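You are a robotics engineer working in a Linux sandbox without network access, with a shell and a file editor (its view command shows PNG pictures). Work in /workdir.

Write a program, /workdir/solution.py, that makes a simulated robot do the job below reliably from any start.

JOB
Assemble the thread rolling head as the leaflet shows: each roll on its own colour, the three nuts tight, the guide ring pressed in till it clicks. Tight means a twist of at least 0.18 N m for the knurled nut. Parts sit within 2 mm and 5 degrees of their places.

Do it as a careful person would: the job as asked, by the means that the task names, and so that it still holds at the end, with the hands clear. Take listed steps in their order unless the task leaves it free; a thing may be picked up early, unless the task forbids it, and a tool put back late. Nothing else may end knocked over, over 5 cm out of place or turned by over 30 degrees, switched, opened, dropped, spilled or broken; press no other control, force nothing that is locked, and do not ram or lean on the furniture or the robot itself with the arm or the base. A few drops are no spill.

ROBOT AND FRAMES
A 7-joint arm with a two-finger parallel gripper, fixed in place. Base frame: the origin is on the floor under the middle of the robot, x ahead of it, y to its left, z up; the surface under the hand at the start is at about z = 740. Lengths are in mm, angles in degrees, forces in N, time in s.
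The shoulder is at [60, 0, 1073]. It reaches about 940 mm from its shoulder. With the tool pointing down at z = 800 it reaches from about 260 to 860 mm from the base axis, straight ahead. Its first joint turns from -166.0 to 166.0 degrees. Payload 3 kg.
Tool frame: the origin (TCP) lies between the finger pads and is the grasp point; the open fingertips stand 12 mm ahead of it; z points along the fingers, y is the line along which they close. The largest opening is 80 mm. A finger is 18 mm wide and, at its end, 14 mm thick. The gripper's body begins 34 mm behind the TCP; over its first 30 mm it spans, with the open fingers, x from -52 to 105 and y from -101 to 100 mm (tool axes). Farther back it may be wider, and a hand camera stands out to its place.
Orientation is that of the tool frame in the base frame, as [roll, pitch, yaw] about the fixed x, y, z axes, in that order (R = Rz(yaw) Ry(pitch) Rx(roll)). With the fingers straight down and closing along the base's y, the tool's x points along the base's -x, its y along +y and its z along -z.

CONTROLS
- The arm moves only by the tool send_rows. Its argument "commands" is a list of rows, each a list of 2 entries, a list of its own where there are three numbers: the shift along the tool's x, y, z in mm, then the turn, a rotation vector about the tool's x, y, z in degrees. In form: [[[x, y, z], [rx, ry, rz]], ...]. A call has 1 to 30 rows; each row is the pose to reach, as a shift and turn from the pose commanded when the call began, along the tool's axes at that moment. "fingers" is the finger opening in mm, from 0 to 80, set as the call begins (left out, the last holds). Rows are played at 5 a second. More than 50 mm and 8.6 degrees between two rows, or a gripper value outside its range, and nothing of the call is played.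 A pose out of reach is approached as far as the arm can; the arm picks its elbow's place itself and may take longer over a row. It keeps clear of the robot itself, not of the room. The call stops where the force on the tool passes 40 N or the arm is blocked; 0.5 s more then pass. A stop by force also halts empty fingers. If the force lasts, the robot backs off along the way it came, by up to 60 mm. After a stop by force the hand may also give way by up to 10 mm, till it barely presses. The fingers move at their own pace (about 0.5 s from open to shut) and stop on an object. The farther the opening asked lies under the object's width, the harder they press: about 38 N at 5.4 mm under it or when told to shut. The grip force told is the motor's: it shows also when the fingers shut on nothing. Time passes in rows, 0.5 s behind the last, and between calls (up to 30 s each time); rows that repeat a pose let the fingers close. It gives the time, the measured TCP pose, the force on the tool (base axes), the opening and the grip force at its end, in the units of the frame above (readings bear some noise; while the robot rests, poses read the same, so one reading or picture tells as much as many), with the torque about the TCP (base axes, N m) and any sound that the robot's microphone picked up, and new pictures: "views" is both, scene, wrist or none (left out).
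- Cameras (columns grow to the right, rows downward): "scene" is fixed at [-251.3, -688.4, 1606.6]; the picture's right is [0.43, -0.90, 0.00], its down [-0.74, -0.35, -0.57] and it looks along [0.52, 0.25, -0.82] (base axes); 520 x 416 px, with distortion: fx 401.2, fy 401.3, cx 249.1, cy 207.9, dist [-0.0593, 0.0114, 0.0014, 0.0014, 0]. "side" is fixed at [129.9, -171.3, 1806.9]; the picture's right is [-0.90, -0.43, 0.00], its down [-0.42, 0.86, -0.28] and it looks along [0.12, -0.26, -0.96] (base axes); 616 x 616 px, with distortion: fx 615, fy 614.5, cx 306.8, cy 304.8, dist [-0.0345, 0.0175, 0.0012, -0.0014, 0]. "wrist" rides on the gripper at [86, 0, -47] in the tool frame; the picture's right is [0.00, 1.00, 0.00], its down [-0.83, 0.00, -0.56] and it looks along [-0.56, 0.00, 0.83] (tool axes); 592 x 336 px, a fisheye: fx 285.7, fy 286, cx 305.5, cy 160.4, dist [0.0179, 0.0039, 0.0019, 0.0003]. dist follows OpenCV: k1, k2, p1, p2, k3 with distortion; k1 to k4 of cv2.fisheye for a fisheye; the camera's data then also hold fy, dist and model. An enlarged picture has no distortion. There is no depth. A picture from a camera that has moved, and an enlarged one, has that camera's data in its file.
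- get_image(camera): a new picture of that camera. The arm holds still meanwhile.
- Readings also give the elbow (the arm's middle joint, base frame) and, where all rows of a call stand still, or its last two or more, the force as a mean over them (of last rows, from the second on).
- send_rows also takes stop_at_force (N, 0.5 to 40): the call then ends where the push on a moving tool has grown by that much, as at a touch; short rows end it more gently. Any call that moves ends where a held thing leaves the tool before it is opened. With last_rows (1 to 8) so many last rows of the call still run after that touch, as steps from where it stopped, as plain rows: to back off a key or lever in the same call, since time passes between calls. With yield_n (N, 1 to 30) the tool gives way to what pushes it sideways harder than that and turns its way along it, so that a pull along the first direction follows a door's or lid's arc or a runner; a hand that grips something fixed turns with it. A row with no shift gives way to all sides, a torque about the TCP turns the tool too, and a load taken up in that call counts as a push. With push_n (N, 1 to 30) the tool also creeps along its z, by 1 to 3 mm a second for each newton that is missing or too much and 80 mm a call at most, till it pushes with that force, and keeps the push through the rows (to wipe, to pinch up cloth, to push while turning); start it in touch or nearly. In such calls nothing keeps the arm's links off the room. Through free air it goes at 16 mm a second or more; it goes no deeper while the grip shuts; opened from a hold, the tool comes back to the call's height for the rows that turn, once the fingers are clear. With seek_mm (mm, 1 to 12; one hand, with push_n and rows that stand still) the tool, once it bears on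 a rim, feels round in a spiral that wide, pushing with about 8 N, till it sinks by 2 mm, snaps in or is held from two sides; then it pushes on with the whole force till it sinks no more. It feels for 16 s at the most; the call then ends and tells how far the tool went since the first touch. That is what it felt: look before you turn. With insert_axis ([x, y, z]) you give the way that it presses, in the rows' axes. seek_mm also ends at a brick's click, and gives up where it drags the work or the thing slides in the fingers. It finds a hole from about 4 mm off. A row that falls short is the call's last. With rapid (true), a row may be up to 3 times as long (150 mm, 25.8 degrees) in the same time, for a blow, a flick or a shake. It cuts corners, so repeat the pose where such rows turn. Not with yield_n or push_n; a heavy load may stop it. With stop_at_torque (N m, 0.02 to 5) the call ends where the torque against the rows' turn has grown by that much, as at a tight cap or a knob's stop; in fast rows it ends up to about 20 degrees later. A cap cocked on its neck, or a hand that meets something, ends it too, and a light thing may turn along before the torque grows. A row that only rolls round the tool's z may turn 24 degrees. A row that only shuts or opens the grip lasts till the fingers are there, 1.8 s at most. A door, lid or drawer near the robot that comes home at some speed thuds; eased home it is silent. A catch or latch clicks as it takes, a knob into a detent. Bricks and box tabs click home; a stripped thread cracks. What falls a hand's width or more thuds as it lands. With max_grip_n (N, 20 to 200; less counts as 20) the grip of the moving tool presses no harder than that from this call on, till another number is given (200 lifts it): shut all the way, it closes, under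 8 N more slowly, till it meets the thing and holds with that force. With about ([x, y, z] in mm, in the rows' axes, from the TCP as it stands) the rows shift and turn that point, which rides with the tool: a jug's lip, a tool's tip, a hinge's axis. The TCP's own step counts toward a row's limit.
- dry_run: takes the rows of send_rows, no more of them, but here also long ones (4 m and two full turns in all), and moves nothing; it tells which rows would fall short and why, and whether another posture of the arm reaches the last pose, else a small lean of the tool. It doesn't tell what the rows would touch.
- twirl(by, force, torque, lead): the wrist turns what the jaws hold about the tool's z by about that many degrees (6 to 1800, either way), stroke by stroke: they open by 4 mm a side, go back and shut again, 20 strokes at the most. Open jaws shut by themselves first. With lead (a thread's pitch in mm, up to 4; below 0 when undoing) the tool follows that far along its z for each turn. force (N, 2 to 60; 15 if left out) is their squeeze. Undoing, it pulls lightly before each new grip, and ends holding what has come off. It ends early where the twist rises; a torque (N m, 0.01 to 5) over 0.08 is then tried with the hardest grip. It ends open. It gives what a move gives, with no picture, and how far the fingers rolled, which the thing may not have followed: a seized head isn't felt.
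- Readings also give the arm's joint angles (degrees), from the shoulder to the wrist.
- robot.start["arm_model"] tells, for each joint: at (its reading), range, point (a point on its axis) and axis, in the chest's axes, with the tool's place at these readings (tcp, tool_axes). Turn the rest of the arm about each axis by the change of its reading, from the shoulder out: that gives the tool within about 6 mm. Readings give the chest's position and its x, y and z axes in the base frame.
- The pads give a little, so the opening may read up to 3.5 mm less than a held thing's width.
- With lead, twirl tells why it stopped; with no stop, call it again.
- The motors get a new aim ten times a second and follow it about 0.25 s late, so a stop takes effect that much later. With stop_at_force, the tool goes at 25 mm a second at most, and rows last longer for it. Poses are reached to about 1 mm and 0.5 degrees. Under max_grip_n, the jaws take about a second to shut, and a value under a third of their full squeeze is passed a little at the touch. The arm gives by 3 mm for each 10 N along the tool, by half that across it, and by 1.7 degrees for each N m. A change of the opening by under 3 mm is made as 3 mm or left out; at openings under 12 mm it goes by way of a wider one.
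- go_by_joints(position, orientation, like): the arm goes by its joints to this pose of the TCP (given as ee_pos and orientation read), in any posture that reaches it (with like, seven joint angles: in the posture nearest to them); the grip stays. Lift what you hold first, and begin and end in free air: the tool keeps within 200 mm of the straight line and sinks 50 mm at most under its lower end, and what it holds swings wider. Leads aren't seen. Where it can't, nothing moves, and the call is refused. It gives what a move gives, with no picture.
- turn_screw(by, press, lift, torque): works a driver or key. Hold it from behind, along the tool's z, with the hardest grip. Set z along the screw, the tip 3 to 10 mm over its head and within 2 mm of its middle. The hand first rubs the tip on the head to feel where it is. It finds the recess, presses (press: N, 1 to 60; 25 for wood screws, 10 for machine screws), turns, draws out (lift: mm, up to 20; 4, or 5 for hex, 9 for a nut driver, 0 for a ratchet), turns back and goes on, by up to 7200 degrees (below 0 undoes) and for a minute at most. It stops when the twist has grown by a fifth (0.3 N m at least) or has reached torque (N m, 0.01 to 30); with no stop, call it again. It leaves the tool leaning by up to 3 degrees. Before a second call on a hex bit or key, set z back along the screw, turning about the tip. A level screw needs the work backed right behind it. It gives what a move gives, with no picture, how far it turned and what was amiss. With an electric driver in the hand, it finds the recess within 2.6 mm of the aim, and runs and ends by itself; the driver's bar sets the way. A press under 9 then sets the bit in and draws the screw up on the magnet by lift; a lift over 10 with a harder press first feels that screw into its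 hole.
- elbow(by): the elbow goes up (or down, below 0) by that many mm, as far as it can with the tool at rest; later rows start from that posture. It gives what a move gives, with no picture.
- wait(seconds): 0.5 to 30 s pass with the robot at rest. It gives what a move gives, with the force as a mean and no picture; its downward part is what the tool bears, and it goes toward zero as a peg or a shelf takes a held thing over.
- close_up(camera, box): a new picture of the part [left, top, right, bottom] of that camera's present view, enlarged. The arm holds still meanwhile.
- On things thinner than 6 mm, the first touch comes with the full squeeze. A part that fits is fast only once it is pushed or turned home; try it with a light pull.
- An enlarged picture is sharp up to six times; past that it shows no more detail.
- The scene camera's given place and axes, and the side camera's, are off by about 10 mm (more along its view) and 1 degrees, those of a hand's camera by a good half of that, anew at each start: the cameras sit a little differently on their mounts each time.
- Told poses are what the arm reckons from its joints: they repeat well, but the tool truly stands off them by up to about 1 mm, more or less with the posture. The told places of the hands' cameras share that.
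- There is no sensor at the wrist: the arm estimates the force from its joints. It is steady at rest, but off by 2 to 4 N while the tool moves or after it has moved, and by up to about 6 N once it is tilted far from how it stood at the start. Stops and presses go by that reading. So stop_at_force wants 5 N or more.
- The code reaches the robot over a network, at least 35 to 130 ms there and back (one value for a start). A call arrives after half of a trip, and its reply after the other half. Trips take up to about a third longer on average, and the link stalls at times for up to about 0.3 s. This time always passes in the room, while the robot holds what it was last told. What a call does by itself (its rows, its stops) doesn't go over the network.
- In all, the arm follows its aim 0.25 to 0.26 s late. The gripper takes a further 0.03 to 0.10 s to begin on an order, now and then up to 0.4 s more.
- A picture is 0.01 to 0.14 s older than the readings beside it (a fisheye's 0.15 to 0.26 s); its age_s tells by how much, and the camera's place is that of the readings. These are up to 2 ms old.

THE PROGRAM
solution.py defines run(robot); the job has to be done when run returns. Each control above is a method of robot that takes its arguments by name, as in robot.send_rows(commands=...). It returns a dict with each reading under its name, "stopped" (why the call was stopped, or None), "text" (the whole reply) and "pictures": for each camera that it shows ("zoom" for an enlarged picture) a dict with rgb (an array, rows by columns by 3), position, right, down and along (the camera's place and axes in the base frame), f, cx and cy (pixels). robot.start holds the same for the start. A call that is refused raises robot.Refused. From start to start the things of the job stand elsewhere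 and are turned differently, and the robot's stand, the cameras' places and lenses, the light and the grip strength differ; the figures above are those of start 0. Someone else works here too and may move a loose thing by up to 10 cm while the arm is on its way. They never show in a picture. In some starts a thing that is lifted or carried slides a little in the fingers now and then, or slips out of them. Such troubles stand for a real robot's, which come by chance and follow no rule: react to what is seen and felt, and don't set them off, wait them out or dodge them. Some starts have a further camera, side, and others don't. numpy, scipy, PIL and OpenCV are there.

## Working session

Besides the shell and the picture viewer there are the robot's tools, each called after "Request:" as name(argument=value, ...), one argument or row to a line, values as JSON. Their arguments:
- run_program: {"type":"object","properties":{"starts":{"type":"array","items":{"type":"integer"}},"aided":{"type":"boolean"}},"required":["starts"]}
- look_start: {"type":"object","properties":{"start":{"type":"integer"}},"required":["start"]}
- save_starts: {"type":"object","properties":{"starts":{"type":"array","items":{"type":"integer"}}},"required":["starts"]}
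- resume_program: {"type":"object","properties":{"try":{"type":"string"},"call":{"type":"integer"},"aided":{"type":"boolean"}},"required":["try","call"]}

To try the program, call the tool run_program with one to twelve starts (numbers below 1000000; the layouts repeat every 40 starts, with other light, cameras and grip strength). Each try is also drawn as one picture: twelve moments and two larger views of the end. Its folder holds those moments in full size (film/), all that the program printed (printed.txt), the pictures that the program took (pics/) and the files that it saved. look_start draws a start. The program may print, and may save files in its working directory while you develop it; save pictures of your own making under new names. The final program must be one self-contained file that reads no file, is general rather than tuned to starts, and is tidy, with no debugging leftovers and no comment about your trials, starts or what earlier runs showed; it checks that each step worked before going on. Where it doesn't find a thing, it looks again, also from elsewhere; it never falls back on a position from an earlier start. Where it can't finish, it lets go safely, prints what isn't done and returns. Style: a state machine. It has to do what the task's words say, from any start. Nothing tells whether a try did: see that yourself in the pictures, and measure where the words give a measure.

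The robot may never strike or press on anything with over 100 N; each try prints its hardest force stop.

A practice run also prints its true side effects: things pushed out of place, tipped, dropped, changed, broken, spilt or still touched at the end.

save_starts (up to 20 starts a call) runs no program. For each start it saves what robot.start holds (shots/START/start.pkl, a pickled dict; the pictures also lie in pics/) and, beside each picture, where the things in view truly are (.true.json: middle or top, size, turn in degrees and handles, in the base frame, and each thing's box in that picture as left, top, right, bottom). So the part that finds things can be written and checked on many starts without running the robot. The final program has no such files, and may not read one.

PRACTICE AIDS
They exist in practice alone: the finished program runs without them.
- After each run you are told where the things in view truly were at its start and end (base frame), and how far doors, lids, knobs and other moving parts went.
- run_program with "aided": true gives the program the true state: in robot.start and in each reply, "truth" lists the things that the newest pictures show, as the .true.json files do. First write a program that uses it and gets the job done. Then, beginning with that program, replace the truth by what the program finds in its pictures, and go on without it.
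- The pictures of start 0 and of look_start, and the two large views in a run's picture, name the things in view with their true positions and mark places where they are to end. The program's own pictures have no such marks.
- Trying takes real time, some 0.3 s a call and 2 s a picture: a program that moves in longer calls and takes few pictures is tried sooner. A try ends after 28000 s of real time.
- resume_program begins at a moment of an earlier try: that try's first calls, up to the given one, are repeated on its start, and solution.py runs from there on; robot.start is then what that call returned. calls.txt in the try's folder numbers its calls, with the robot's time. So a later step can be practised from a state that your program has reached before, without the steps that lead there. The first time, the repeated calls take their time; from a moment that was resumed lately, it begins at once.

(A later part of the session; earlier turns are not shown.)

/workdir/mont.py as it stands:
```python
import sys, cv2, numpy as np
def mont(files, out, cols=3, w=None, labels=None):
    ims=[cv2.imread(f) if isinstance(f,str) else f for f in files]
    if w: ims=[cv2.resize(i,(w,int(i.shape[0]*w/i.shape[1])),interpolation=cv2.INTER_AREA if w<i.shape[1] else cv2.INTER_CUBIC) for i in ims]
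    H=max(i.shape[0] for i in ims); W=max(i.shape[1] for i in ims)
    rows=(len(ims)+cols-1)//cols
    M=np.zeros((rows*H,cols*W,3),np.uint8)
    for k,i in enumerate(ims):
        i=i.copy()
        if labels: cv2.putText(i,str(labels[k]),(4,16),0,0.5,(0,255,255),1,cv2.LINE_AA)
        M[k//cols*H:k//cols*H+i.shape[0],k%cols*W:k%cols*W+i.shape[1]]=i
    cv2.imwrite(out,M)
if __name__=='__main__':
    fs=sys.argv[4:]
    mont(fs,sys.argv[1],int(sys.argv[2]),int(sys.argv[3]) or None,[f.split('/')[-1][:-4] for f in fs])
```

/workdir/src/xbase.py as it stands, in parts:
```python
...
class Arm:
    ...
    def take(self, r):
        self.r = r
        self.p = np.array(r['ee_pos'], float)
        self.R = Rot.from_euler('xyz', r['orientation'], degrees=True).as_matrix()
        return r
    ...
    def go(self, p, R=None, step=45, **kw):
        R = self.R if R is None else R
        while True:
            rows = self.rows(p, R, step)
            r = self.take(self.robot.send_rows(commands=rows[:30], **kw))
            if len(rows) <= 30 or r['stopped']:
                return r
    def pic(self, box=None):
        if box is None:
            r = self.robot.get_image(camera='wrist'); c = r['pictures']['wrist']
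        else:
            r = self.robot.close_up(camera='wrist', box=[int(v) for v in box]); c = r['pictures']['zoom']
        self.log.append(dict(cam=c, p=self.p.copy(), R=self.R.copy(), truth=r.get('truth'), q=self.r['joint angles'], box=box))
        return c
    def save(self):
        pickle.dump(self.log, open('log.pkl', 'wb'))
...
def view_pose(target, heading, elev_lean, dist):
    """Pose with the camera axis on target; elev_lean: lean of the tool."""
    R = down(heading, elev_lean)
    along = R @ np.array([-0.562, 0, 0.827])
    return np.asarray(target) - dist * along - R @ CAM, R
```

View /workdir/v/a.png

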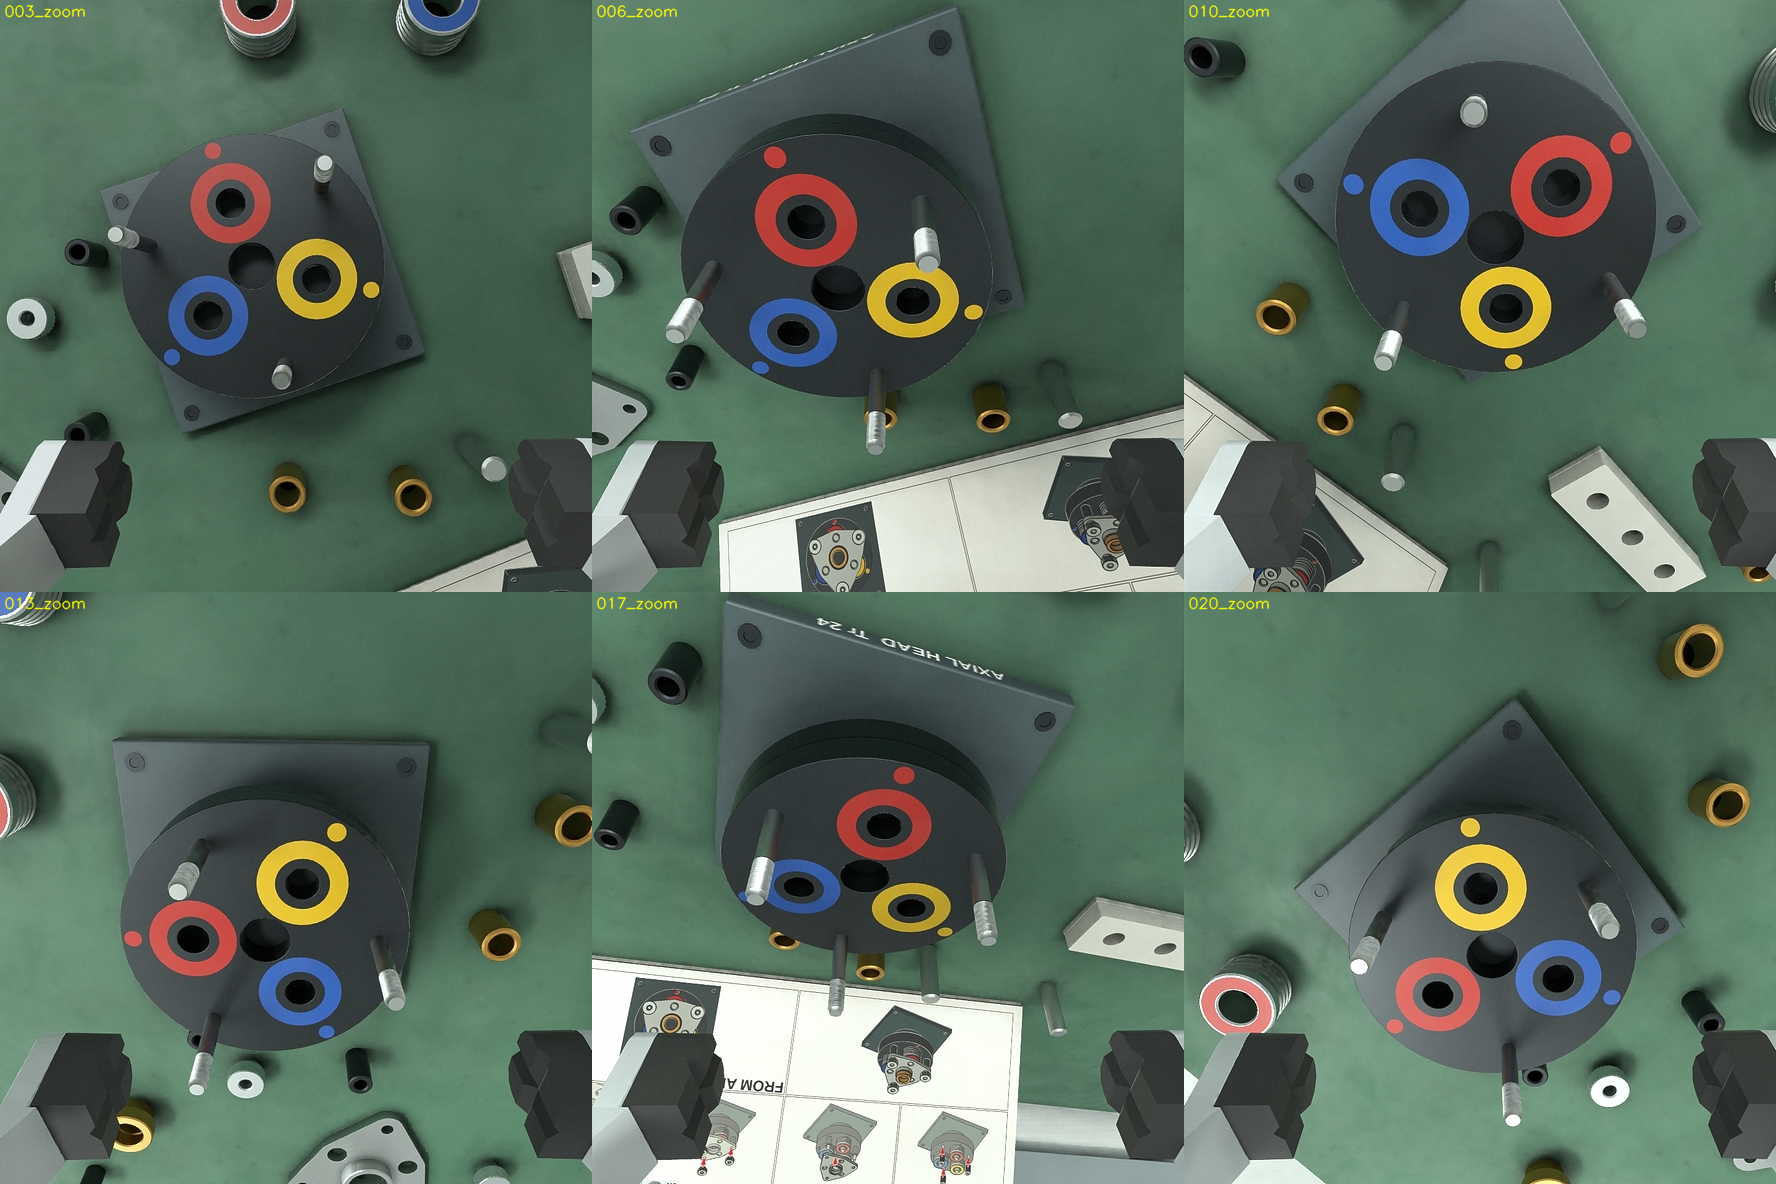

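View /workdir/v/b.png

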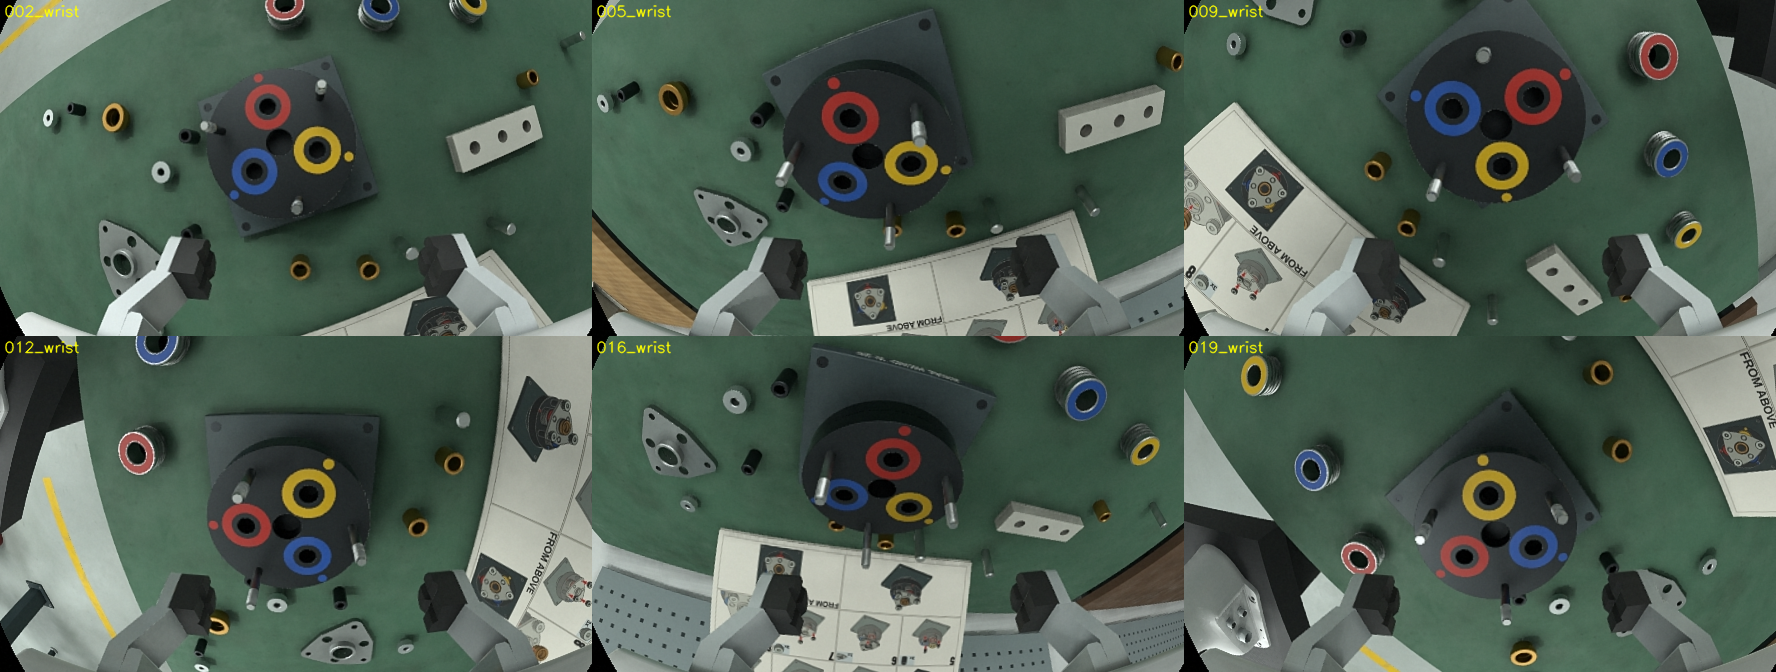

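```bash
cd /workdir; cat > src/xvis.py <<'EOF'
import cv2, numpy as np, pickle
from scipy.spatial.transform import Rotation as Rot
from scipy.optimize import least_squares
from scipy import ndimage as ndi
class View:
    def __init__(s, c, R=None, fix=None):
        s.c=c; s.rgb=c['rgb']; s.f=c['f']; s.fy=c.get('fy',c['f']); s.cx=c['cx']; s.cy=c['cy']
        s.model=c.get('model'); s.dist=c.get('dist')
        A=np.array([c['right'],c['down'],c['along']],float).T
        u,_,vt=np.linalg.svd(A); s.A0=u@vt; s.p0=np.array(c['position'],float); s.Rt=R
        s.set(fix)
    def set(s,fix):
        s.A,s.p=s.A0,s.p0
        if fix is not None and s.Rt is not None:
            s.p=s.p0+s.Rt@fix[:3]; s.A=Rot.from_rotvec(s.Rt@np.radians(fix[3:6])).as_matrix()@s.A0
        return s
    def project(s,P):
        q=(np.asarray(P)-s.p)@s.A
        if s.model=='fisheye':
            r=np.hypot(q[...,0],q[...,1])+1e-9; t=np.arctan2(r,q[...,2]); k=s.dist
            d=t*(1+k[0]*t**2+k[1]*t**4+k[2]*t**6+k[3]*t**8)/r; x,y=q[...,0]*d,q[...,1]*d
        else:
            x,y=q[...,0]/q[...,2],q[...,1]/q[...,2]
            if s.model:
                k=s.dist; r2=x*x+y*y; g=1+k[0]*r2+k[1]*r2**2+k[4]*r2**3
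                x,y=x*g+2*k[2]*x*y+k[3]*(r2+2*x*x),y*g+k[2]*(r2+2*y*y)+2*k[3]*x*y
        return np.stack([s.cx+s.f*x,s.cy+s.fy*y],-1)
    def rays(s,uv):
        uv=np.asarray(uv,float); x=(uv[...,0]-s.cx)/s.f; y=(uv[...,1]-s.cy)/s.fy
        if s.model=='fisheye':
            d=np.hypot(x,y)+1e-9; t=d.copy(); k=s.dist
            for _ in range(8): t=d/(1+k[0]*t**2+k[1]*t**4+k[2]*t**6+k[3]*t**8)
            q=np.stack([x/d*np.sin(t),y/d*np.sin(t),np.cos(t)],-1)
        else: q=np.stack([x,y,np.ones_like(x)],-1)
        return q@s.A.T
    def onplane(s,uv,z):
        d=s.rays(uv); return s.p+d*((z-s.p[2])/d[...,2])[...,None]
    def sample(s,uv,img=None):
        img=s.rgb if img is None else img
        uv=np.asarray(uv,np.float32); sh=uv.shape[:-1]; m=uv.reshape(-1,sh[-1],2) if len(sh)>1 else uv[None]
        o=cv2.remap(img.astype(np.float32),m[...,0],m[...,1],cv2.INTER_LINEAR)
        return o.reshape(sh+o.shape[2:])
    def ortho(s,c,z,half,res):
        g=np.arange(-half,half+1e-6,res); X,Y=np.meshgrid(c[0]+g,c[1]-g)
        return s.sample(s.project(np.stack([X,Y,np.full_like(X,z)],-1)))
def circle(c,r,n=72):
    t=np.linspace(0,2*np.pi,n,endpoint=False); return np.asarray(c)+r*np.stack([np.cos(t),np.sin(t),0*t],-1)
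def colour(rgb,name):
    r,g,b=[rgb[...,i].astype(np.float32) for i in range(3)]
    return {'red':r-np.maximum(g,b),'yellow':np.minimum(r,g)-b,'blue':b-np.maximum(r,g*0.9)}[name]
EOF
cat > cal1.py <<'EOF'
import sys; sys.path.insert(0,'src')
from xvis import *
L=pickle.load(open('runs/004_start0/log.pkl','rb'))
for l in L:
    c=l['cam']; print(l['box'],(l['R'].T@(c['position']-l['p'])).round(2),(l['R'].T@c['along']).round(4),(l['R'].T@c['right']).round(4),c['f'],c['cx'],c['cy'])
Z=[l for l in L if l['box']]
V=[View(l['cam'],l['R']) for l in Z]
obs=[]
for k,v in enumerate(V):
    for j,n in enumerate(('red','blue','yellow')):
        m=(colour(v.rgb,n)>50).astype(np.uint8)
        cs,h=cv2.findContours(m,cv2.RETR_CCOMP,cv2.CHAIN_APPROX_NONE)
        best=max([i for i in range(len(cs)) if h[0,i,3]<0 and np.linalg.norm(cs[i].mean((0,1))-296)<150],key=lambda i:cv2.contourArea(cs[i]))
        e=cv2.fitEllipse(cs[best]); obs.append((k,j,np.array(e[0])))
def tri(ls):
    A=np.zeros((3,3));b=np.zeros(3)
    for p,d in ls:
        d=d/np.linalg.norm(d);M=np.eye(3)-np.outer(d,d);A+=M;b+=M@p
    return np.linalg.solve(A,b)
P=np.array([tri([(V[k].p,V[k].rays(u)) for k,jj,u in obs if jj==j]) for j in range(3)]); print(P)
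def res(x):
    for v in V: v.set(x[:6])
    return np.concatenate([V[k].project(x[6+3*j:9+3*j])-u for k,j,u in obs])
s=least_squares(res,np.r_[np.zeros(6),P.ravel()],loss='soft_l1'); print(s.x.round(2),np.std(s.fun))
P=s.x[6:].reshape(3,3); c=P.mean(0); print(c,np.linalg.norm(P-c,axis=1))
from mont import mont
mont([cv2.cvtColor(v.ortho(c,c[2],75,0.25).astype(np.uint8),cv2.COLOR_RGB2BGR) for v in V[:3]],'v/a.png',3)
EOF
python3 cal1.py
```

```text
None [ 87.09  -0.7  -46.94] [-5.623e-01 -7.000e-04  8.269e-01] [6.0e-04 1.0e+00 1.2e-03] 285.7 305.5 160.4
[157, 40, 453, 280] [ 87.3   -0.61 -46.93] [-5.627e-01 -8.000e-04  8.266e-01] [0.001  0.9999 0.0017] 489.9 297.0 296.7
None [ 87.21  -0.24 -48.3 ] [-5.618e-01  2.000e-04  8.273e-01] [-1.e-03  1.e+00 -9.e-04] 285.7 305.5 160.4
[157, 40, 453, 280] [ 87.3   -0.19 -48.7 ] [-5.618e-01  3.000e-04  8.273e-01] [-0.001   1.     -0.0011] 489.9 297.0 296.7
None [ 86.46   1.14 -47.68] [-5.628e-01 -5.000e-04  8.266e-01] [-7.e-04  1.e+00  2.e-04] 285.7 305.5 160.4
[157, 40, 453, 280] [ 86.46   1.14 -47.68] [-0.5627 -0.001   0.8266] [-1.3000e-03  1.0001e+00  3.0000e-04] 489.9 297.0 296.7
None [ 86.15  -1.3  -47.54] [-0.5621  0.0011  0.8271] [2.4e-03 1.0e+00 2.0e-04] 285.7 305.5 160.4
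[157, 40, 453, 280] [ 86.17  -1.45 -47.63] [-0.562   0.0016  0.8271] [3.3e-03 1.0e+00 3.0e-04] 489.9 297.0 296.7
None [ 86.54   0.28 -47.93] [-5.624e-01  2.000e-04  8.268e-01] [ 3.0000e-04  1.0001e+00 -2.0000e-04] 285.7 305.5 160.4
[157, 40, 453, 280] [ 86.41   0.47 -47.9 ] [-5.623e-01  1.000e-04  8.269e-01] [-1.e-04  1.e+00 -3.e-04] 489.9 297.0 296.7
None [ 85.08  -1.28 -48.22] [-0.5619  0.0015  0.8272] [ 1.5e-03  1.0e+00 -8.0e-04] 285.7 305.5 160.4
[157, 40, 453, 280] [ 85.15  -1.27 -48.1 ] [-0.5618  0.0021  0.8273] [ 0.0025  1.     -0.001 ] 489.9 297.0 296.7
[[ 232.46618629 -426.70073714  801.63554249]
 [ 248.8466457  -482.35397376  801.93504344]
 [ 289.036053   -440.92901088  801.95790547]]
[-6.6400e+00 -4.2600e+00  1.7000e-01 -4.0000e-02  2.0000e-01  6.4000e-01
  2.3208e+02 -4.2896e+02  8.0920e+02  2.4674e+02 -4.8245e+02  8.0941e+02
  2.8574e+02 -4.4321e+02  8.0954e+02] 0.7514792518683675
[ 254.85224664 -451.53825198  809.38322324] [32.07082326 31.96321178 31.99276695]
```

```bash
cd /workdir; cat >> src/xvis.py <<'EOF'
def ring_edges(v,img,c,r,sign,span=2.0,n=72,z=None):
    """subpixel edge pixels around a circle; sign=+1: brighter outside"""
    t=np.linspace(0,2*np.pi,n,endpoint=False); u=np.stack([np.cos(t),np.sin(t),0*t],-1)
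    s=np.linspace(-span,span,41)
    P=np.asarray(c)+(r+s)[None,:,None]*u[:,None,:]
    I=v.sample(v.project(P),img)
    g=ndi.gaussian_filter1d(I,2.0,axis=1,order=1,mode='nearest')*sign
    k=np.clip(g.argmax(1),1,39); i=np.arange(n); a,b,cc=g[i,k-1],g[i,k],g[i,k+1]
    off=s[k]+(s[1]-s[0])*np.clip(0.5*(a-cc)/np.minimum(a-2*b+cc,-1e-6),-1,1)
    ok=(b>0.5*np.median(b))&(k>1)&(k<39)
    return v.project(np.asarray(c)+(r+off)[:,None]*u)[ok]
EOF
cat >> cal1.py <<'EOF'
fix=s.x[:6]
for v in V: v.set(fix)
names=('red','blue','yellow')
for j in range(3):
    v=V[0]; img=colour(v.rgb,names[j])
    rr=np.arange(0,40,0.25); prof=[np.median(v.sample(v.project(circle(P[j],r)),v.rgb),axis=0).round() for r in rr]
    g=np.abs(np.diff(np.array(prof),axis=0)).sum(1); print([ (rr[i]+.125,g[i]) for i in range(1,len(g)-1) if g[i]>8 and g[i]>=g[i-1] and g[i]>g[i+1]])
E=[]
for k,v in enumerate(V):
    for j in range(3):
        img=colour(v.rgb,names[j])
        E.append((k,j,0,ring_edges(v,img,P[j],10.5,1))); E.append((k,j,1,ring_edges(v,img,P[j],19,-1)))
def make(mode,free=False):
    def res(x):
        out=[]
        for k,v in enumerate(V):
            v.set(x[:6])
            if mode=='ee':
                l=Z[k]; v.p=l['p']+l['R']@(np.array([86,0,-47.8])+x[:3])
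            if free: v.p=v.p+x[13+3*k:16+3*k]
        for k,j,o,uv in E:
            a=x[9]+j*2*np.pi/3; cc=x[6:8]+x[10]*np.array([np.cos(a),np.sin(a)])
            out.append(np.linalg.norm(V[k].onplane(uv,x[8])[:,:2]-cc,axis=1)-x[11+o])
        if free: out.append(x[13:]*0.1)
        return np.concatenate(out)
    return res
a0=np.arctan2(*(P[0]-c)[1::-1])
for mode in ('cam','ee'):
  for free in (False,True):
    x0=np.r_[fix,c,a0,32,10.5,19,np.zeros(18 if free else 0)]
    s=least_squares(make(mode,free),x0,loss='soft_l1',f_scale=0.1); print(mode,s.x[:13].round(2),np.std(s.fun).round(3),np.median(np.abs(s.fun)).round(3))
    if free: print(s.x[13:].reshape(-1,3).round(2))
EOF
python3 cal1.py | tail -22
```

```text
  1.9670e+01] 0.26 0.171
cam [-1.2552e+02 -6.7000e-01  1.8598e+02  2.5000e-01 -1.7000e-01  3.2000e-01
  2.8253e+02 -4.4855e+02  7.8993e+02  2.3700e+00  1.0300e+00  3.7000e-01
  6.2000e-01] 0.077 0.002
[[  0.36  -0.44 -28.22]
 [ -0.14   1.58   0.36]
 [ -1.48   0.15   0.6 ]
 [  0.05   0.88   0.6 ]
 [ 17.78  -9.47 -18.1 ]
 [ -0.46  -0.26   0.82]]
ee [-1.9900e+00 -4.5600e+00 -4.2600e+00  1.5000e-01 -9.0000e-02  3.5000e-01
  2.5487e+02 -4.5291e+02  8.0993e+02  2.3600e+00  3.2880e+01  1.1830e+01
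  1.9910e+01] 0.305 0.107
ee [-1.2583e+02 -7.7000e-01  1.8681e+02  2.6000e-01 -1.7000e-01  3.2000e-01
  2.8340e+02 -4.4965e+02  7.8889e+02  2.3700e+00  1.0300e+00  3.7000e-01
  6.2000e-01] 0.078 0.002
[[  0.17  -0.56 -28.38]
 [ -0.09   1.88   1.06]
 [ -1.39   0.18   0.41]
 [  0.2    0.97   0.31]
 [ 18.08  -9.63 -18.42]
 [ -0.52  -0.29   0.75]]
```

View /workdir/v/a.png

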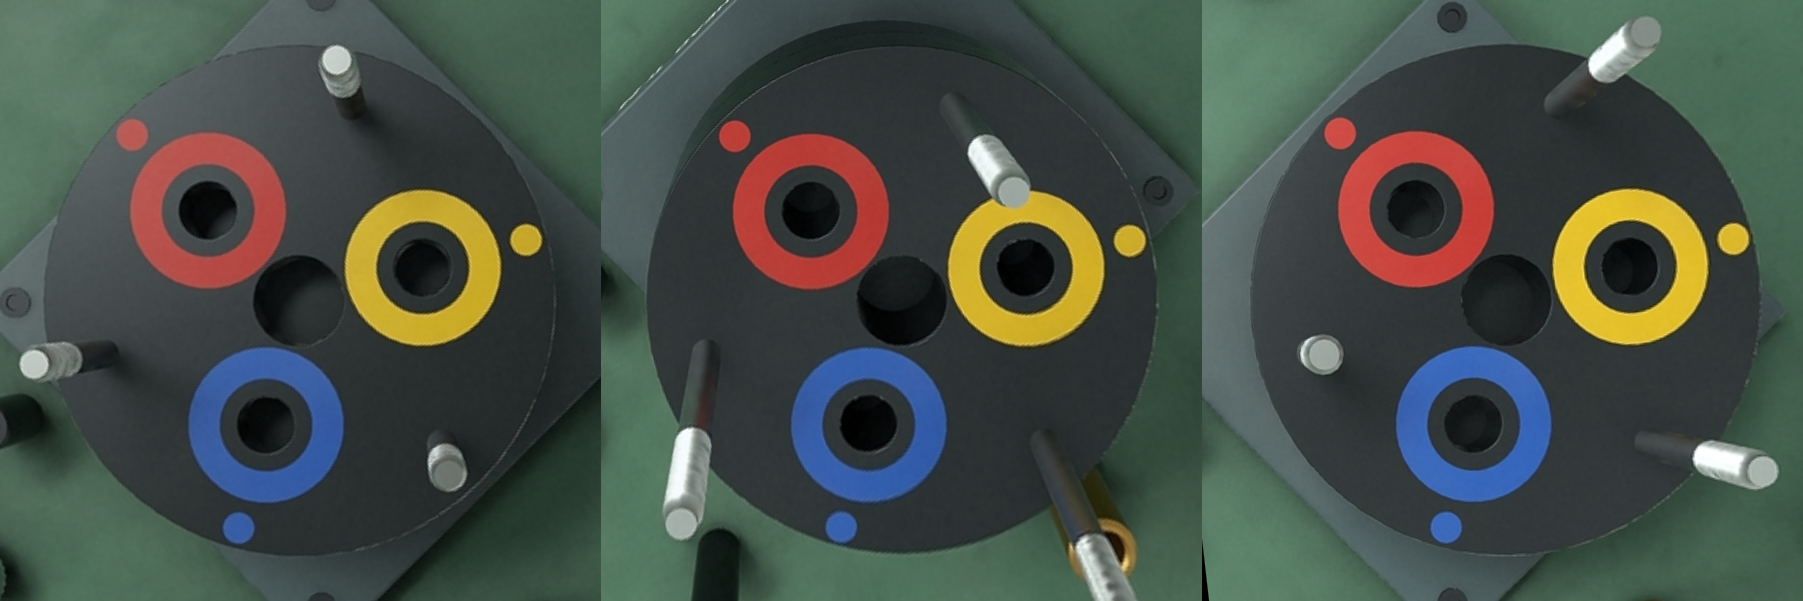

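```bash
cd /workdir; python3 - <<'EOF'
s=open('cal1.py').read()
s=s.replace("out.append(np.linalg.norm(V[k].onplane(uv,x[8])[:,:2]-cc,axis=1)-x[11+o])","out.append((np.linalg.norm(V[k].onplane(uv,x[8])[:,:2]-cc,axis=1)-x[11+o])*33/x[10])")
s=s.replace("10.5,1)","11.5,1)").replace("19,-1)","19.5,-1)").replace("import sys;","import numpy; numpy.set_printoptions(suppress=True,linewidth=150); import sys;")
open('cal1.py','w').write(s)
EOF
python3 cal1.py | tail -19
```

```text
[(np.float64(7.375), np.float32(84.0)), (np.float64(7.875), np.float32(11.0)), (np.float64(11.625), np.float32(35.0)), (np.float64(19.375), np.float32(42.0))]
[(np.float64(6.375), np.float32(18.0)), (np.float64(6.875), np.float32(47.0)), (np.float64(11.625), np.float32(56.0)), (np.float64(19.375), np.float32(61.0))]
[(np.float64(5.875), np.float32(19.0)), (np.float64(6.375), np.float32(12.0)), (np.float64(7.375), np.float32(21.0)), (np.float64(11.625), np.float32(152.0)), (np.float64(12.375), np.float32(14.0)), (np.float64(18.625), np.float32(11.0)), (np.float64(19.375), np.float32(137.0)), (np.float64(37.875), np.float32(9.0))]
cam [   0.5    -5.07   -8.67    0.14   -0.05    0.11  253.63 -451.92  811.27    2.37   33.43   12.05   20.25] 0.273 0.16
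cam [  -3.21   -4.21   -1.97    0.27   -0.14    0.26  254.35 -451.72  810.14    2.37   32.48   11.71   19.68] 0.08 0.04
[[ 0.46  0.04  0.22]
 [ 0.17 -0.53 -0.15]
 [-0.4   0.12 -0.02]
 [-0.21  0.1   0.16]
 [-0.02 -0.02 -0.43]
 [ 0.02  0.25  0.19]]
ee [   0.45   -4.45   -8.51    0.21   -0.01    0.34  254.3  -452.98  810.41    2.37   33.53   12.09   20.31] 0.313 0.107
ee [  -2.05   -4.36   -3.43    0.27   -0.14    0.26  254.85 -452.89  809.35    2.37   32.86   11.85   19.91] 0.08 0.04
[[ 0.24 -0.09  0.38]
 [ 0.21 -0.29  0.52]
 [-0.34  0.14 -0.25]
 [-0.09  0.14 -0.17]
 [ 0.04 -0.09 -0.57]
 [-0.07  0.18  0.08]]
```

```bash
cd /workdir; python3 - <<'EOF'
s=open('src/xbase.py').read()
s=s.replace("        self.log.append(dict(cam=c,","        if 'ee_pos' in r: self.take(r)\n        self.keys=list(r)\n        self.log.append(dict(cam=c,")
open('src/xbase.py','w').write(s)
EOF
cat src/xbase.py > solution.py; cat >> solution.py <<'EOF'
def run(robot):
    a = Arm(robot)
    body = np.array([254.5, -452., 810.])
    az = -63
    for h, lean, dist in ((az, -34, 260), (az, 0, 230), (az+70, -10, 230), (az-70, -10, 230), (az+35, 15, 260), (az-110, -15, 230), (az, -34, 360), (az+110, -20, 260), (az, -10, 190)):
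        p, R = view_pose(body, h, lean, dist)
        r = a.go(p, R)
        r = a.take(robot.wait(seconds=0.5))
        c = a.pic([305-100, 160-100, 305+100, 160+100])
    print(a.keys)
    for name, P, s in (('spindle',[560,-116,763],50),('bush',[496,-230,753],50),('roll',[380,-182,753],70),('sleeve',[-30,-533,753],50),('nut',[139,-542,748],50),('ring',[48,-535,748],70),('plate',[122,-676,748],130)):
        P = np.array(P, float)
        az = np.degrees(np.arctan2(P[1], P[0]-60))
        for lean in (-34, 12):
            p, R = view_pose(P, az, lean, 200 if lean<0 else 260)
            a.go([a.p[0],a.p[1],max(a.p[2],930)])
            a.go([p[0],p[1],max(p[2],930)], R)
            a.go(p, R)
            r = a.take(robot.wait(seconds=0.5))
            a.pic([305-s, 160-s, 305+s, 160+s])
    a.save()
EOF
```

```text
(no output)
```

Request:
run_program(
  starts=[0],
)

```text
start 0: the program ran to its end; ended at 109 s after 97 calls; force stops 0; side effects: none; picture: runs/005_start0/film.png
truly, at the start (base frame, mm): roll spindle middle [525.0, -423.0, 763.0], turned 14.0 degrees; bronze bush middle [395.0, -532.0, 753.0], turned 31.0 degrees; red thread roll middle [182.0, -311.0, 753.0], turned 100.0 degrees; spacer sleeve middle [153.0, -491.0, 753.0], turned 92.0 degrees; roll spindle middle [560.0, -116.0, 763.0], turned -8.0 degrees; bronze bush middle [327.0, -564.0, 753.0], turned 53.0 degrees; yellow thread roll middle [380.0, -182.0, 753.0], turned 165.0 degrees; spacer sleeve middle [-30.0, -533.0, 753.0], turned 85.0 degrees; roll spindle middle [419.0, -493.0, 763.0], turned 48.0 degrees; bronze bush middle [496.0, -230.0, 753.0], turned 173.0 degrees; blue thread roll middle [279.0, -262.0, 753.0], turned -169.0 degrees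; spacer sleeve middle [201.0, -588.0, 753.0], turned -144.0 degrees; head plate middle [122.0, -676.0, 748.0], turned 62.0 degrees; knurled nut middle [139.0, -542.0, 748.0], turned 119.0 degrees; knurled nut middle [-81.0, -567.0, 748.0], turned 178.0 degrees; knurled nut middle [199.0, -748.0, 748.0], turned 99.0 degrees
truly, at the end (base frame, mm): roll spindle middle [525.0, -423.0, 763.0], turned 14.0 degrees; bronze bush middle [395.0, -532.0, 753.0], turned 31.0 degrees; red thread roll middle [182.0, -311.0, 753.0], turned 100.0 degrees; spacer sleeve middle [153.0, -491.0, 753.0], turned 92.0 degrees; roll spindle middle [560.0, -116.0, 763.0], turned -8.0 degrees; bronze bush middle [327.0, -564.0, 753.0], turned 53.0 degrees; yellow thread roll middle [380.0, -182.0, 753.0], turned 165.0 degrees; spacer sleeve middle [-30.0, -533.0, 753.0], turned 85.0 degrees; roll spindle middle [419.0, -493.0, 763.0], turned 48.0 degrees; bronze bush middle [496.0, -230.0, 753.0], turned 173.0 degrees; blue thread roll middle [279.0, -262.0, 753.0], turned -169.0 degrees; spacer sleeve middle [201.0, -588.0, 753.0], turned -144.0 degrees; head plate middle [122.0, -676.0, 748.0], turned 62.0 degrees; knurled nut middle [139.0, -542.0, 748.0], turned 119.0 degrees; knurled nut middle [-81.0, -567.0, 748.0], turned 178.0 degrees; knurled nut middle [199.0, -748.0, 748.0], turned 99.0 degrees
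['stopped', 'text', '2.73 times; it has an f, cx and cy of its own', 'pictures']
```

```bash
cd /workdir; python3 mont.py v/a.png 5 400 $(ls runs/005_start0/pics/*zoom.png | tail -14)
```

```text
(no output)
```

View /workdir/v/a.png

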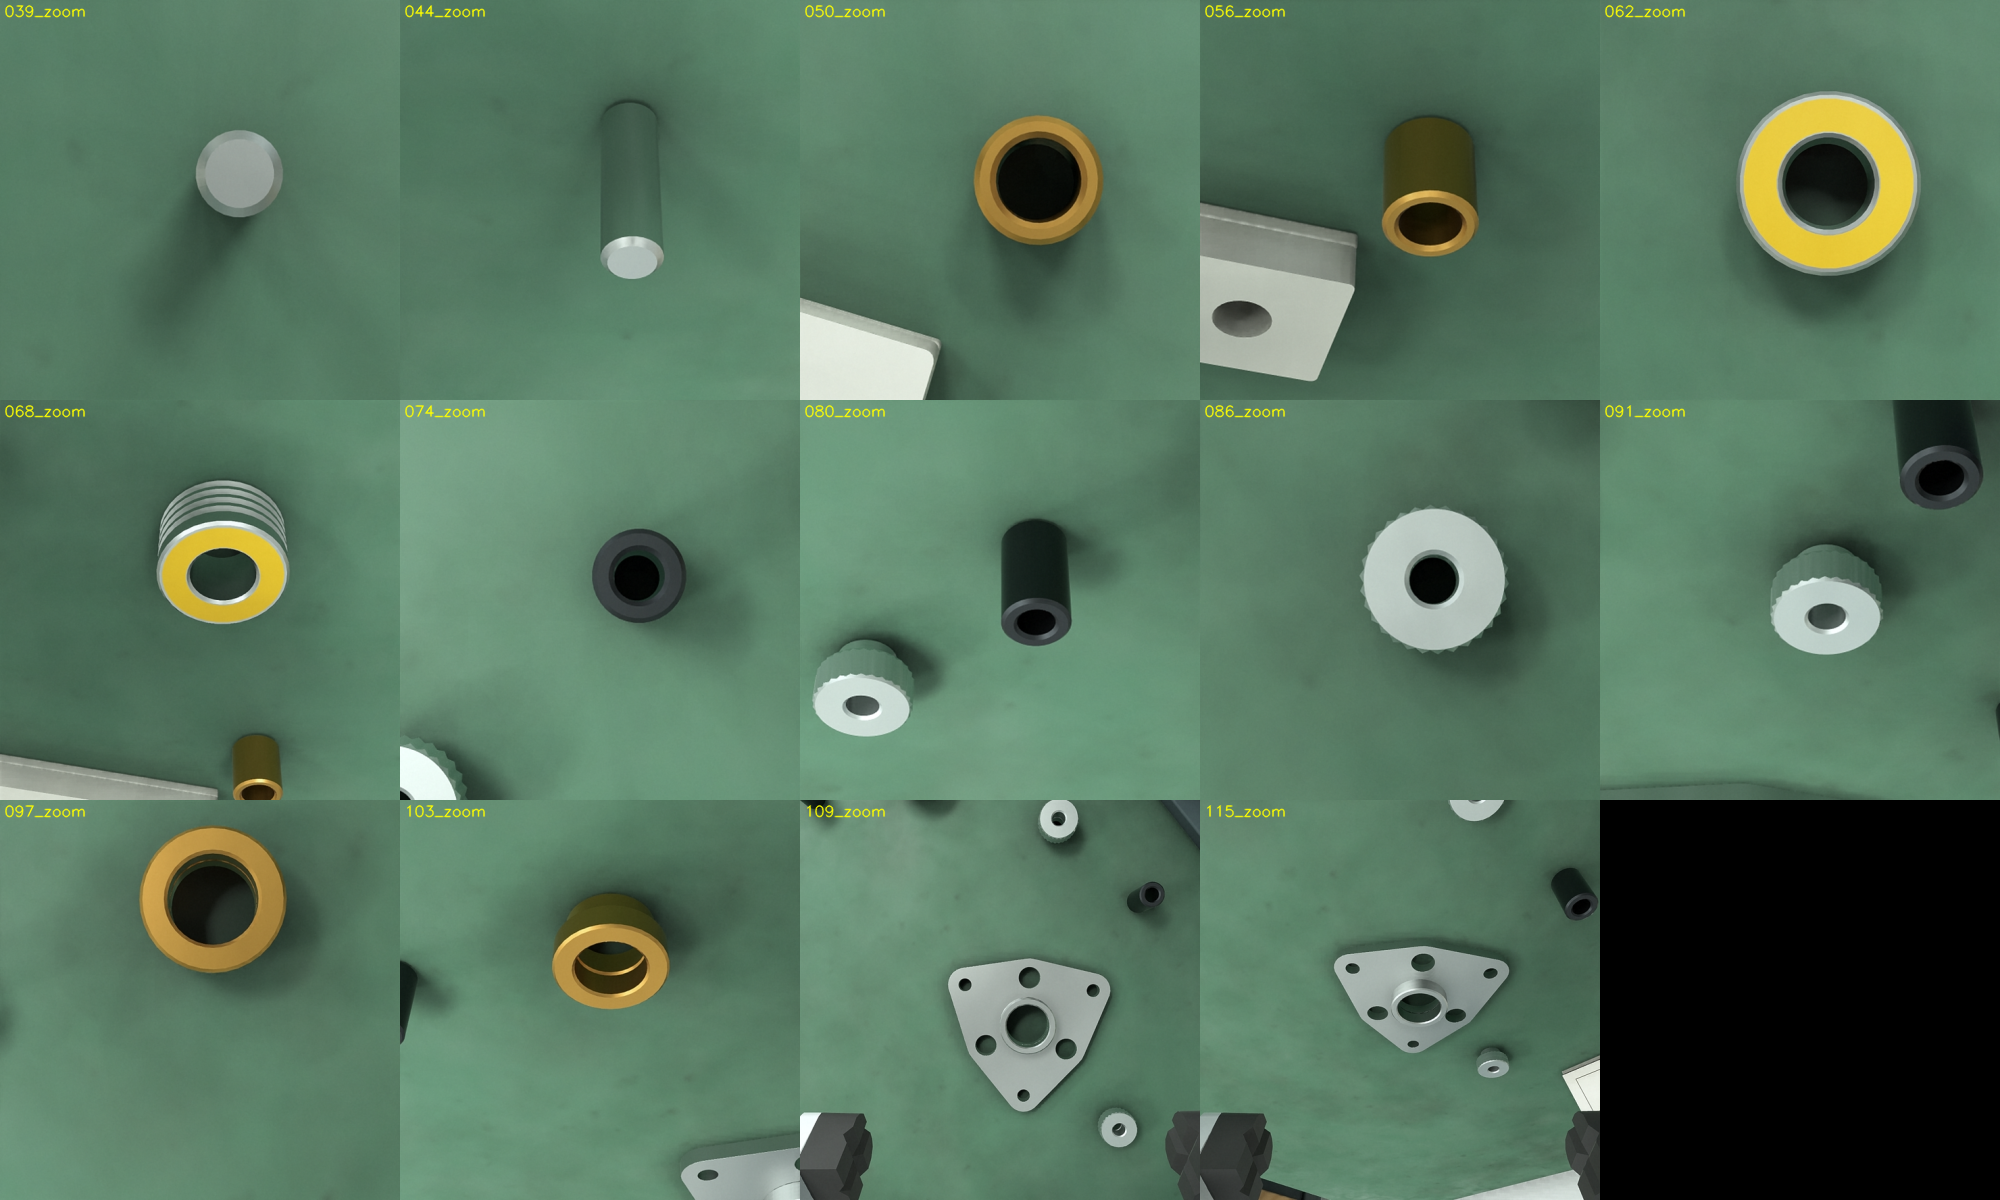

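```bash
cd /workdir; cat > cal2.py <<'EOF'
import sys; sys.path.insert(0,'src')
from xvis import *
from mont import mont
np.set_printoptions(suppress=True,linewidth=170)
L=pickle.load(open('runs/005_start0/log.pkl','rb'))
Z=L[:9]
for l in L:
    d=l['cam']['position']-l['p']-l['R']@[86,0,-47.8]
    print(d.round(2),(l['R'].T@d).round(2),l['q'])
fix=np.array([-3.21,-4.21,-1.97,0.27,-0.14,0.26]); c=np.array([254.35,-451.72,810.14]); a0=2.37
V=[View(l['cam'],l['R'],fix) for l in Z]
names=('red','blue','yellow')
P=[c+32.48*np.array([np.cos(a0+j*2*np.pi/3),np.sin(a0+j*2*np.pi/3),0]) for j in range(3)]
E=[]
for k,v in enumerate(V):
    for j in range(3):
        img=colour(v.rgb,names[j])
        E.append((k,j,0,ring_edges(v,img,P[j],11.7,1))); E.append((k,j,1,ring_edges(v,img,P[j],19.7,-1)))
def make(mode,free=False):
    def res(x):
        out=[]
        for k,v in enumerate(V):
            v.set(x[:6])
            if mode=='ee':
                l=Z[k]; v.p=l['p']+l['R']@(np.array([86,0,-47.8])+x[:3])
            if free: v.p=v.p+x[13+3*k:16+3*k]
        for k,j,o,uv in E:
            a=x[9]+j*2*np.pi/3; cc=x[6:8]+x[10]*np.array([np.cos(a),np.sin(a)])
            out.append((np.linalg.norm(V[k].onplane(uv,x[8])[:,:2]-cc,axis=1)-x[11+o])*33/x[10])
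        if free: out.append(x[13:]*0.1)
        return np.concatenate(out)
    return res
for mode in ('ee','cam'):
    x0=np.r_[fix,c,a0,32.5,11.7,19.7,np.zeros(27)]
    s=least_squares(make(mode,True),x0,loss='soft_l1',f_scale=0.1); print(mode,s.x[:13].round(2),np.std(s.fun).round(3),np.median(np.abs(s.fun)).round(3))
    print(s.x[13:].reshape(-1,3).round(2).T, s.x[13:].std())
pickle.dump(s.x,open('cal0.pkl','wb'))
EOF
python3 cal2.py
```

```text
[-0.98  0.95  0.2 ] [ 1.19 -0.44  0.56] [-36.4, 28.7, -34.9, 95.8, 10.3, 94.6, -12.2]
[-0.78  0.67 -0.25] [ 0.95 -0.39  0.25] [-29.0, -8.0, -38.5, 145.4, -7.4, 41.0, 1.4]
[-0.65  1.09  0.23] [ 0.55  1.16 -0.13] [-26.0, 0.5, -40.3, 135.7, -12.4, 47.4, -64.5]
[-0.79  0.82 -0.11] [ 0.05 -1.13  0.12] [-24.4, 1.0, -42.9, 134.9, 12.6, 49.5, 56.8]
[-0.24  0.81  0.32] [ 0.48  0.6  -0.47] [-24.2, -26.3, -59.4, 157.2, -21.5, 29.2, -36.5]
[-0.99  1.11  0.27] [-0.74 -1.23 -0.47] [-27.6, -1.0, -41.8, 138.6, 21.7, 40.9, 87.1]
[-0.59  1.28  0.08] [1.21 0.04 0.72] [-38.4, 23.2, -33.5, 87.5, 7.2, 106.7, -10.1]
[-0.7   1.15  0.06] [-0.32  1.29 -0.19] [-33.4, -5.8, -28.9, 139.7, -32.7, 43.0, -85.5]
[-0.95  1.    0.26] [ 1.35 -0.38 -0.02] [-35.3, 9.4, -31.3, 130.6, 5.0, 51.9, -7.4]
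[-0.58  0.9   0.06] [0.67 0.75 0.38] [-8.8, 36.2, -5.1, 93.9, 2.4, 83.9, -1.8]
[-0.62  0.67 -0.13] [ 0.77  0.51 -0.02] [-7.8, -8.3, -5.8, 159.7, -2.4, 17.0, 1.7]
[-0.77  1.22 -0.12] [0.97 0.71 0.8 ] [-16.7, 34.4, -12.8, 99.7, 6.4, 80.9, -4.6]
[-0.56  0.52  0.1 ] [ 0.7   0.2  -0.24] [-15.1, -9.8, -14.7, 163.5, -8.2, 14.3, 5.3]
[-0.75  0.94 -0.14] [0.85 0.45 0.74] [-14.3, 16.7, -15.6, 129.0, 4.3, 69.0, -3.6]
[-0.55  1.01  0.12] [ 0.96  0.6  -0.24] [13.6, -55.0, -59.3, 173.8, -61.2, 53.2, 39.9]
[-0.8   1.15 -0.04] [ 0.8  -0.98  0.59] [38.8, -62.1, -119.8, 83.0, -41.3, 98.5, 25.1]
[-0.89  0.71 -0.11] [ 0.56 -1.   -0.01] [-17.1, -36.7, -90.5, 149.2, -67.7, 37.1, 46.3]
[-0.73  1.18 -0.22] [ 0.93 -0.55  0.89] [58.4, -62.5, -121.4, 80.9, -40.8, 98.4, 24.2]
[-0.64  0.78  0.14] [ 0.82 -0.52 -0.31] [4.0, -34.2, -93.4, 148.0, -65.2, 35.2, 44.7]
[-0.71  1.02  0.26] [ 0.97 -0.73  0.34] [47.9, -59.6, -122.9, 85.0, -38.8, 96.0, 24.4]
[-0.88  0.77  0.1 ] [ 0.71 -0.9  -0.25] [-9.0, -28.1, -90.9, 151.0, -60.8, 29.7, 42.8]
[-0.9   0.46 -0.09] [ 0.42 -0.85  0.34] [88.8, -73.3, -151.6, 21.5, -25.2, 116.6, 4.6]
[-0.73  0.39  0.3 ] [ 0.39 -0.68 -0.39] [40.4, -29.0, -126.3, 125.6, -43.9, 31.3, 29.7]
ee [  -1.25   -3.18   -4.83    0.29   -0.15    0.75  254.65 -452.54  809.99    2.36   33.03   11.93   20.01] 0.036 0.017
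[[-0.11 -0.1  -0.12  0.06  0.05  0.01  0.09  0.08  0.03]
 [-0.26 -0.04  0.06 -0.   -0.07 -0.01  0.15  0.11  0.06]
 [ 0.2  -0.29 -0.05 -0.11  0.14 -0.02  0.   -0.02  0.14]] 0.1134077315683792
cam [  -1.01   -3.17   -5.4     0.29   -0.15    0.75  253.86 -451.49  810.83    2.36   33.01   11.92   20.  ] 0.036 0.017
[[ 0.02  0.02 -0.07 -0.08 -0.08  0.08 -0.18  0.03  0.26]
 [-0.06  0.05  0.03  0.1  -0.06 -0.08  0.02  0.04 -0.05]
 [ 0.09  0.12 -0.16  0.11  0.07 -0.19 -0.05 -0.    0.01]] 0.09763377798238072
```

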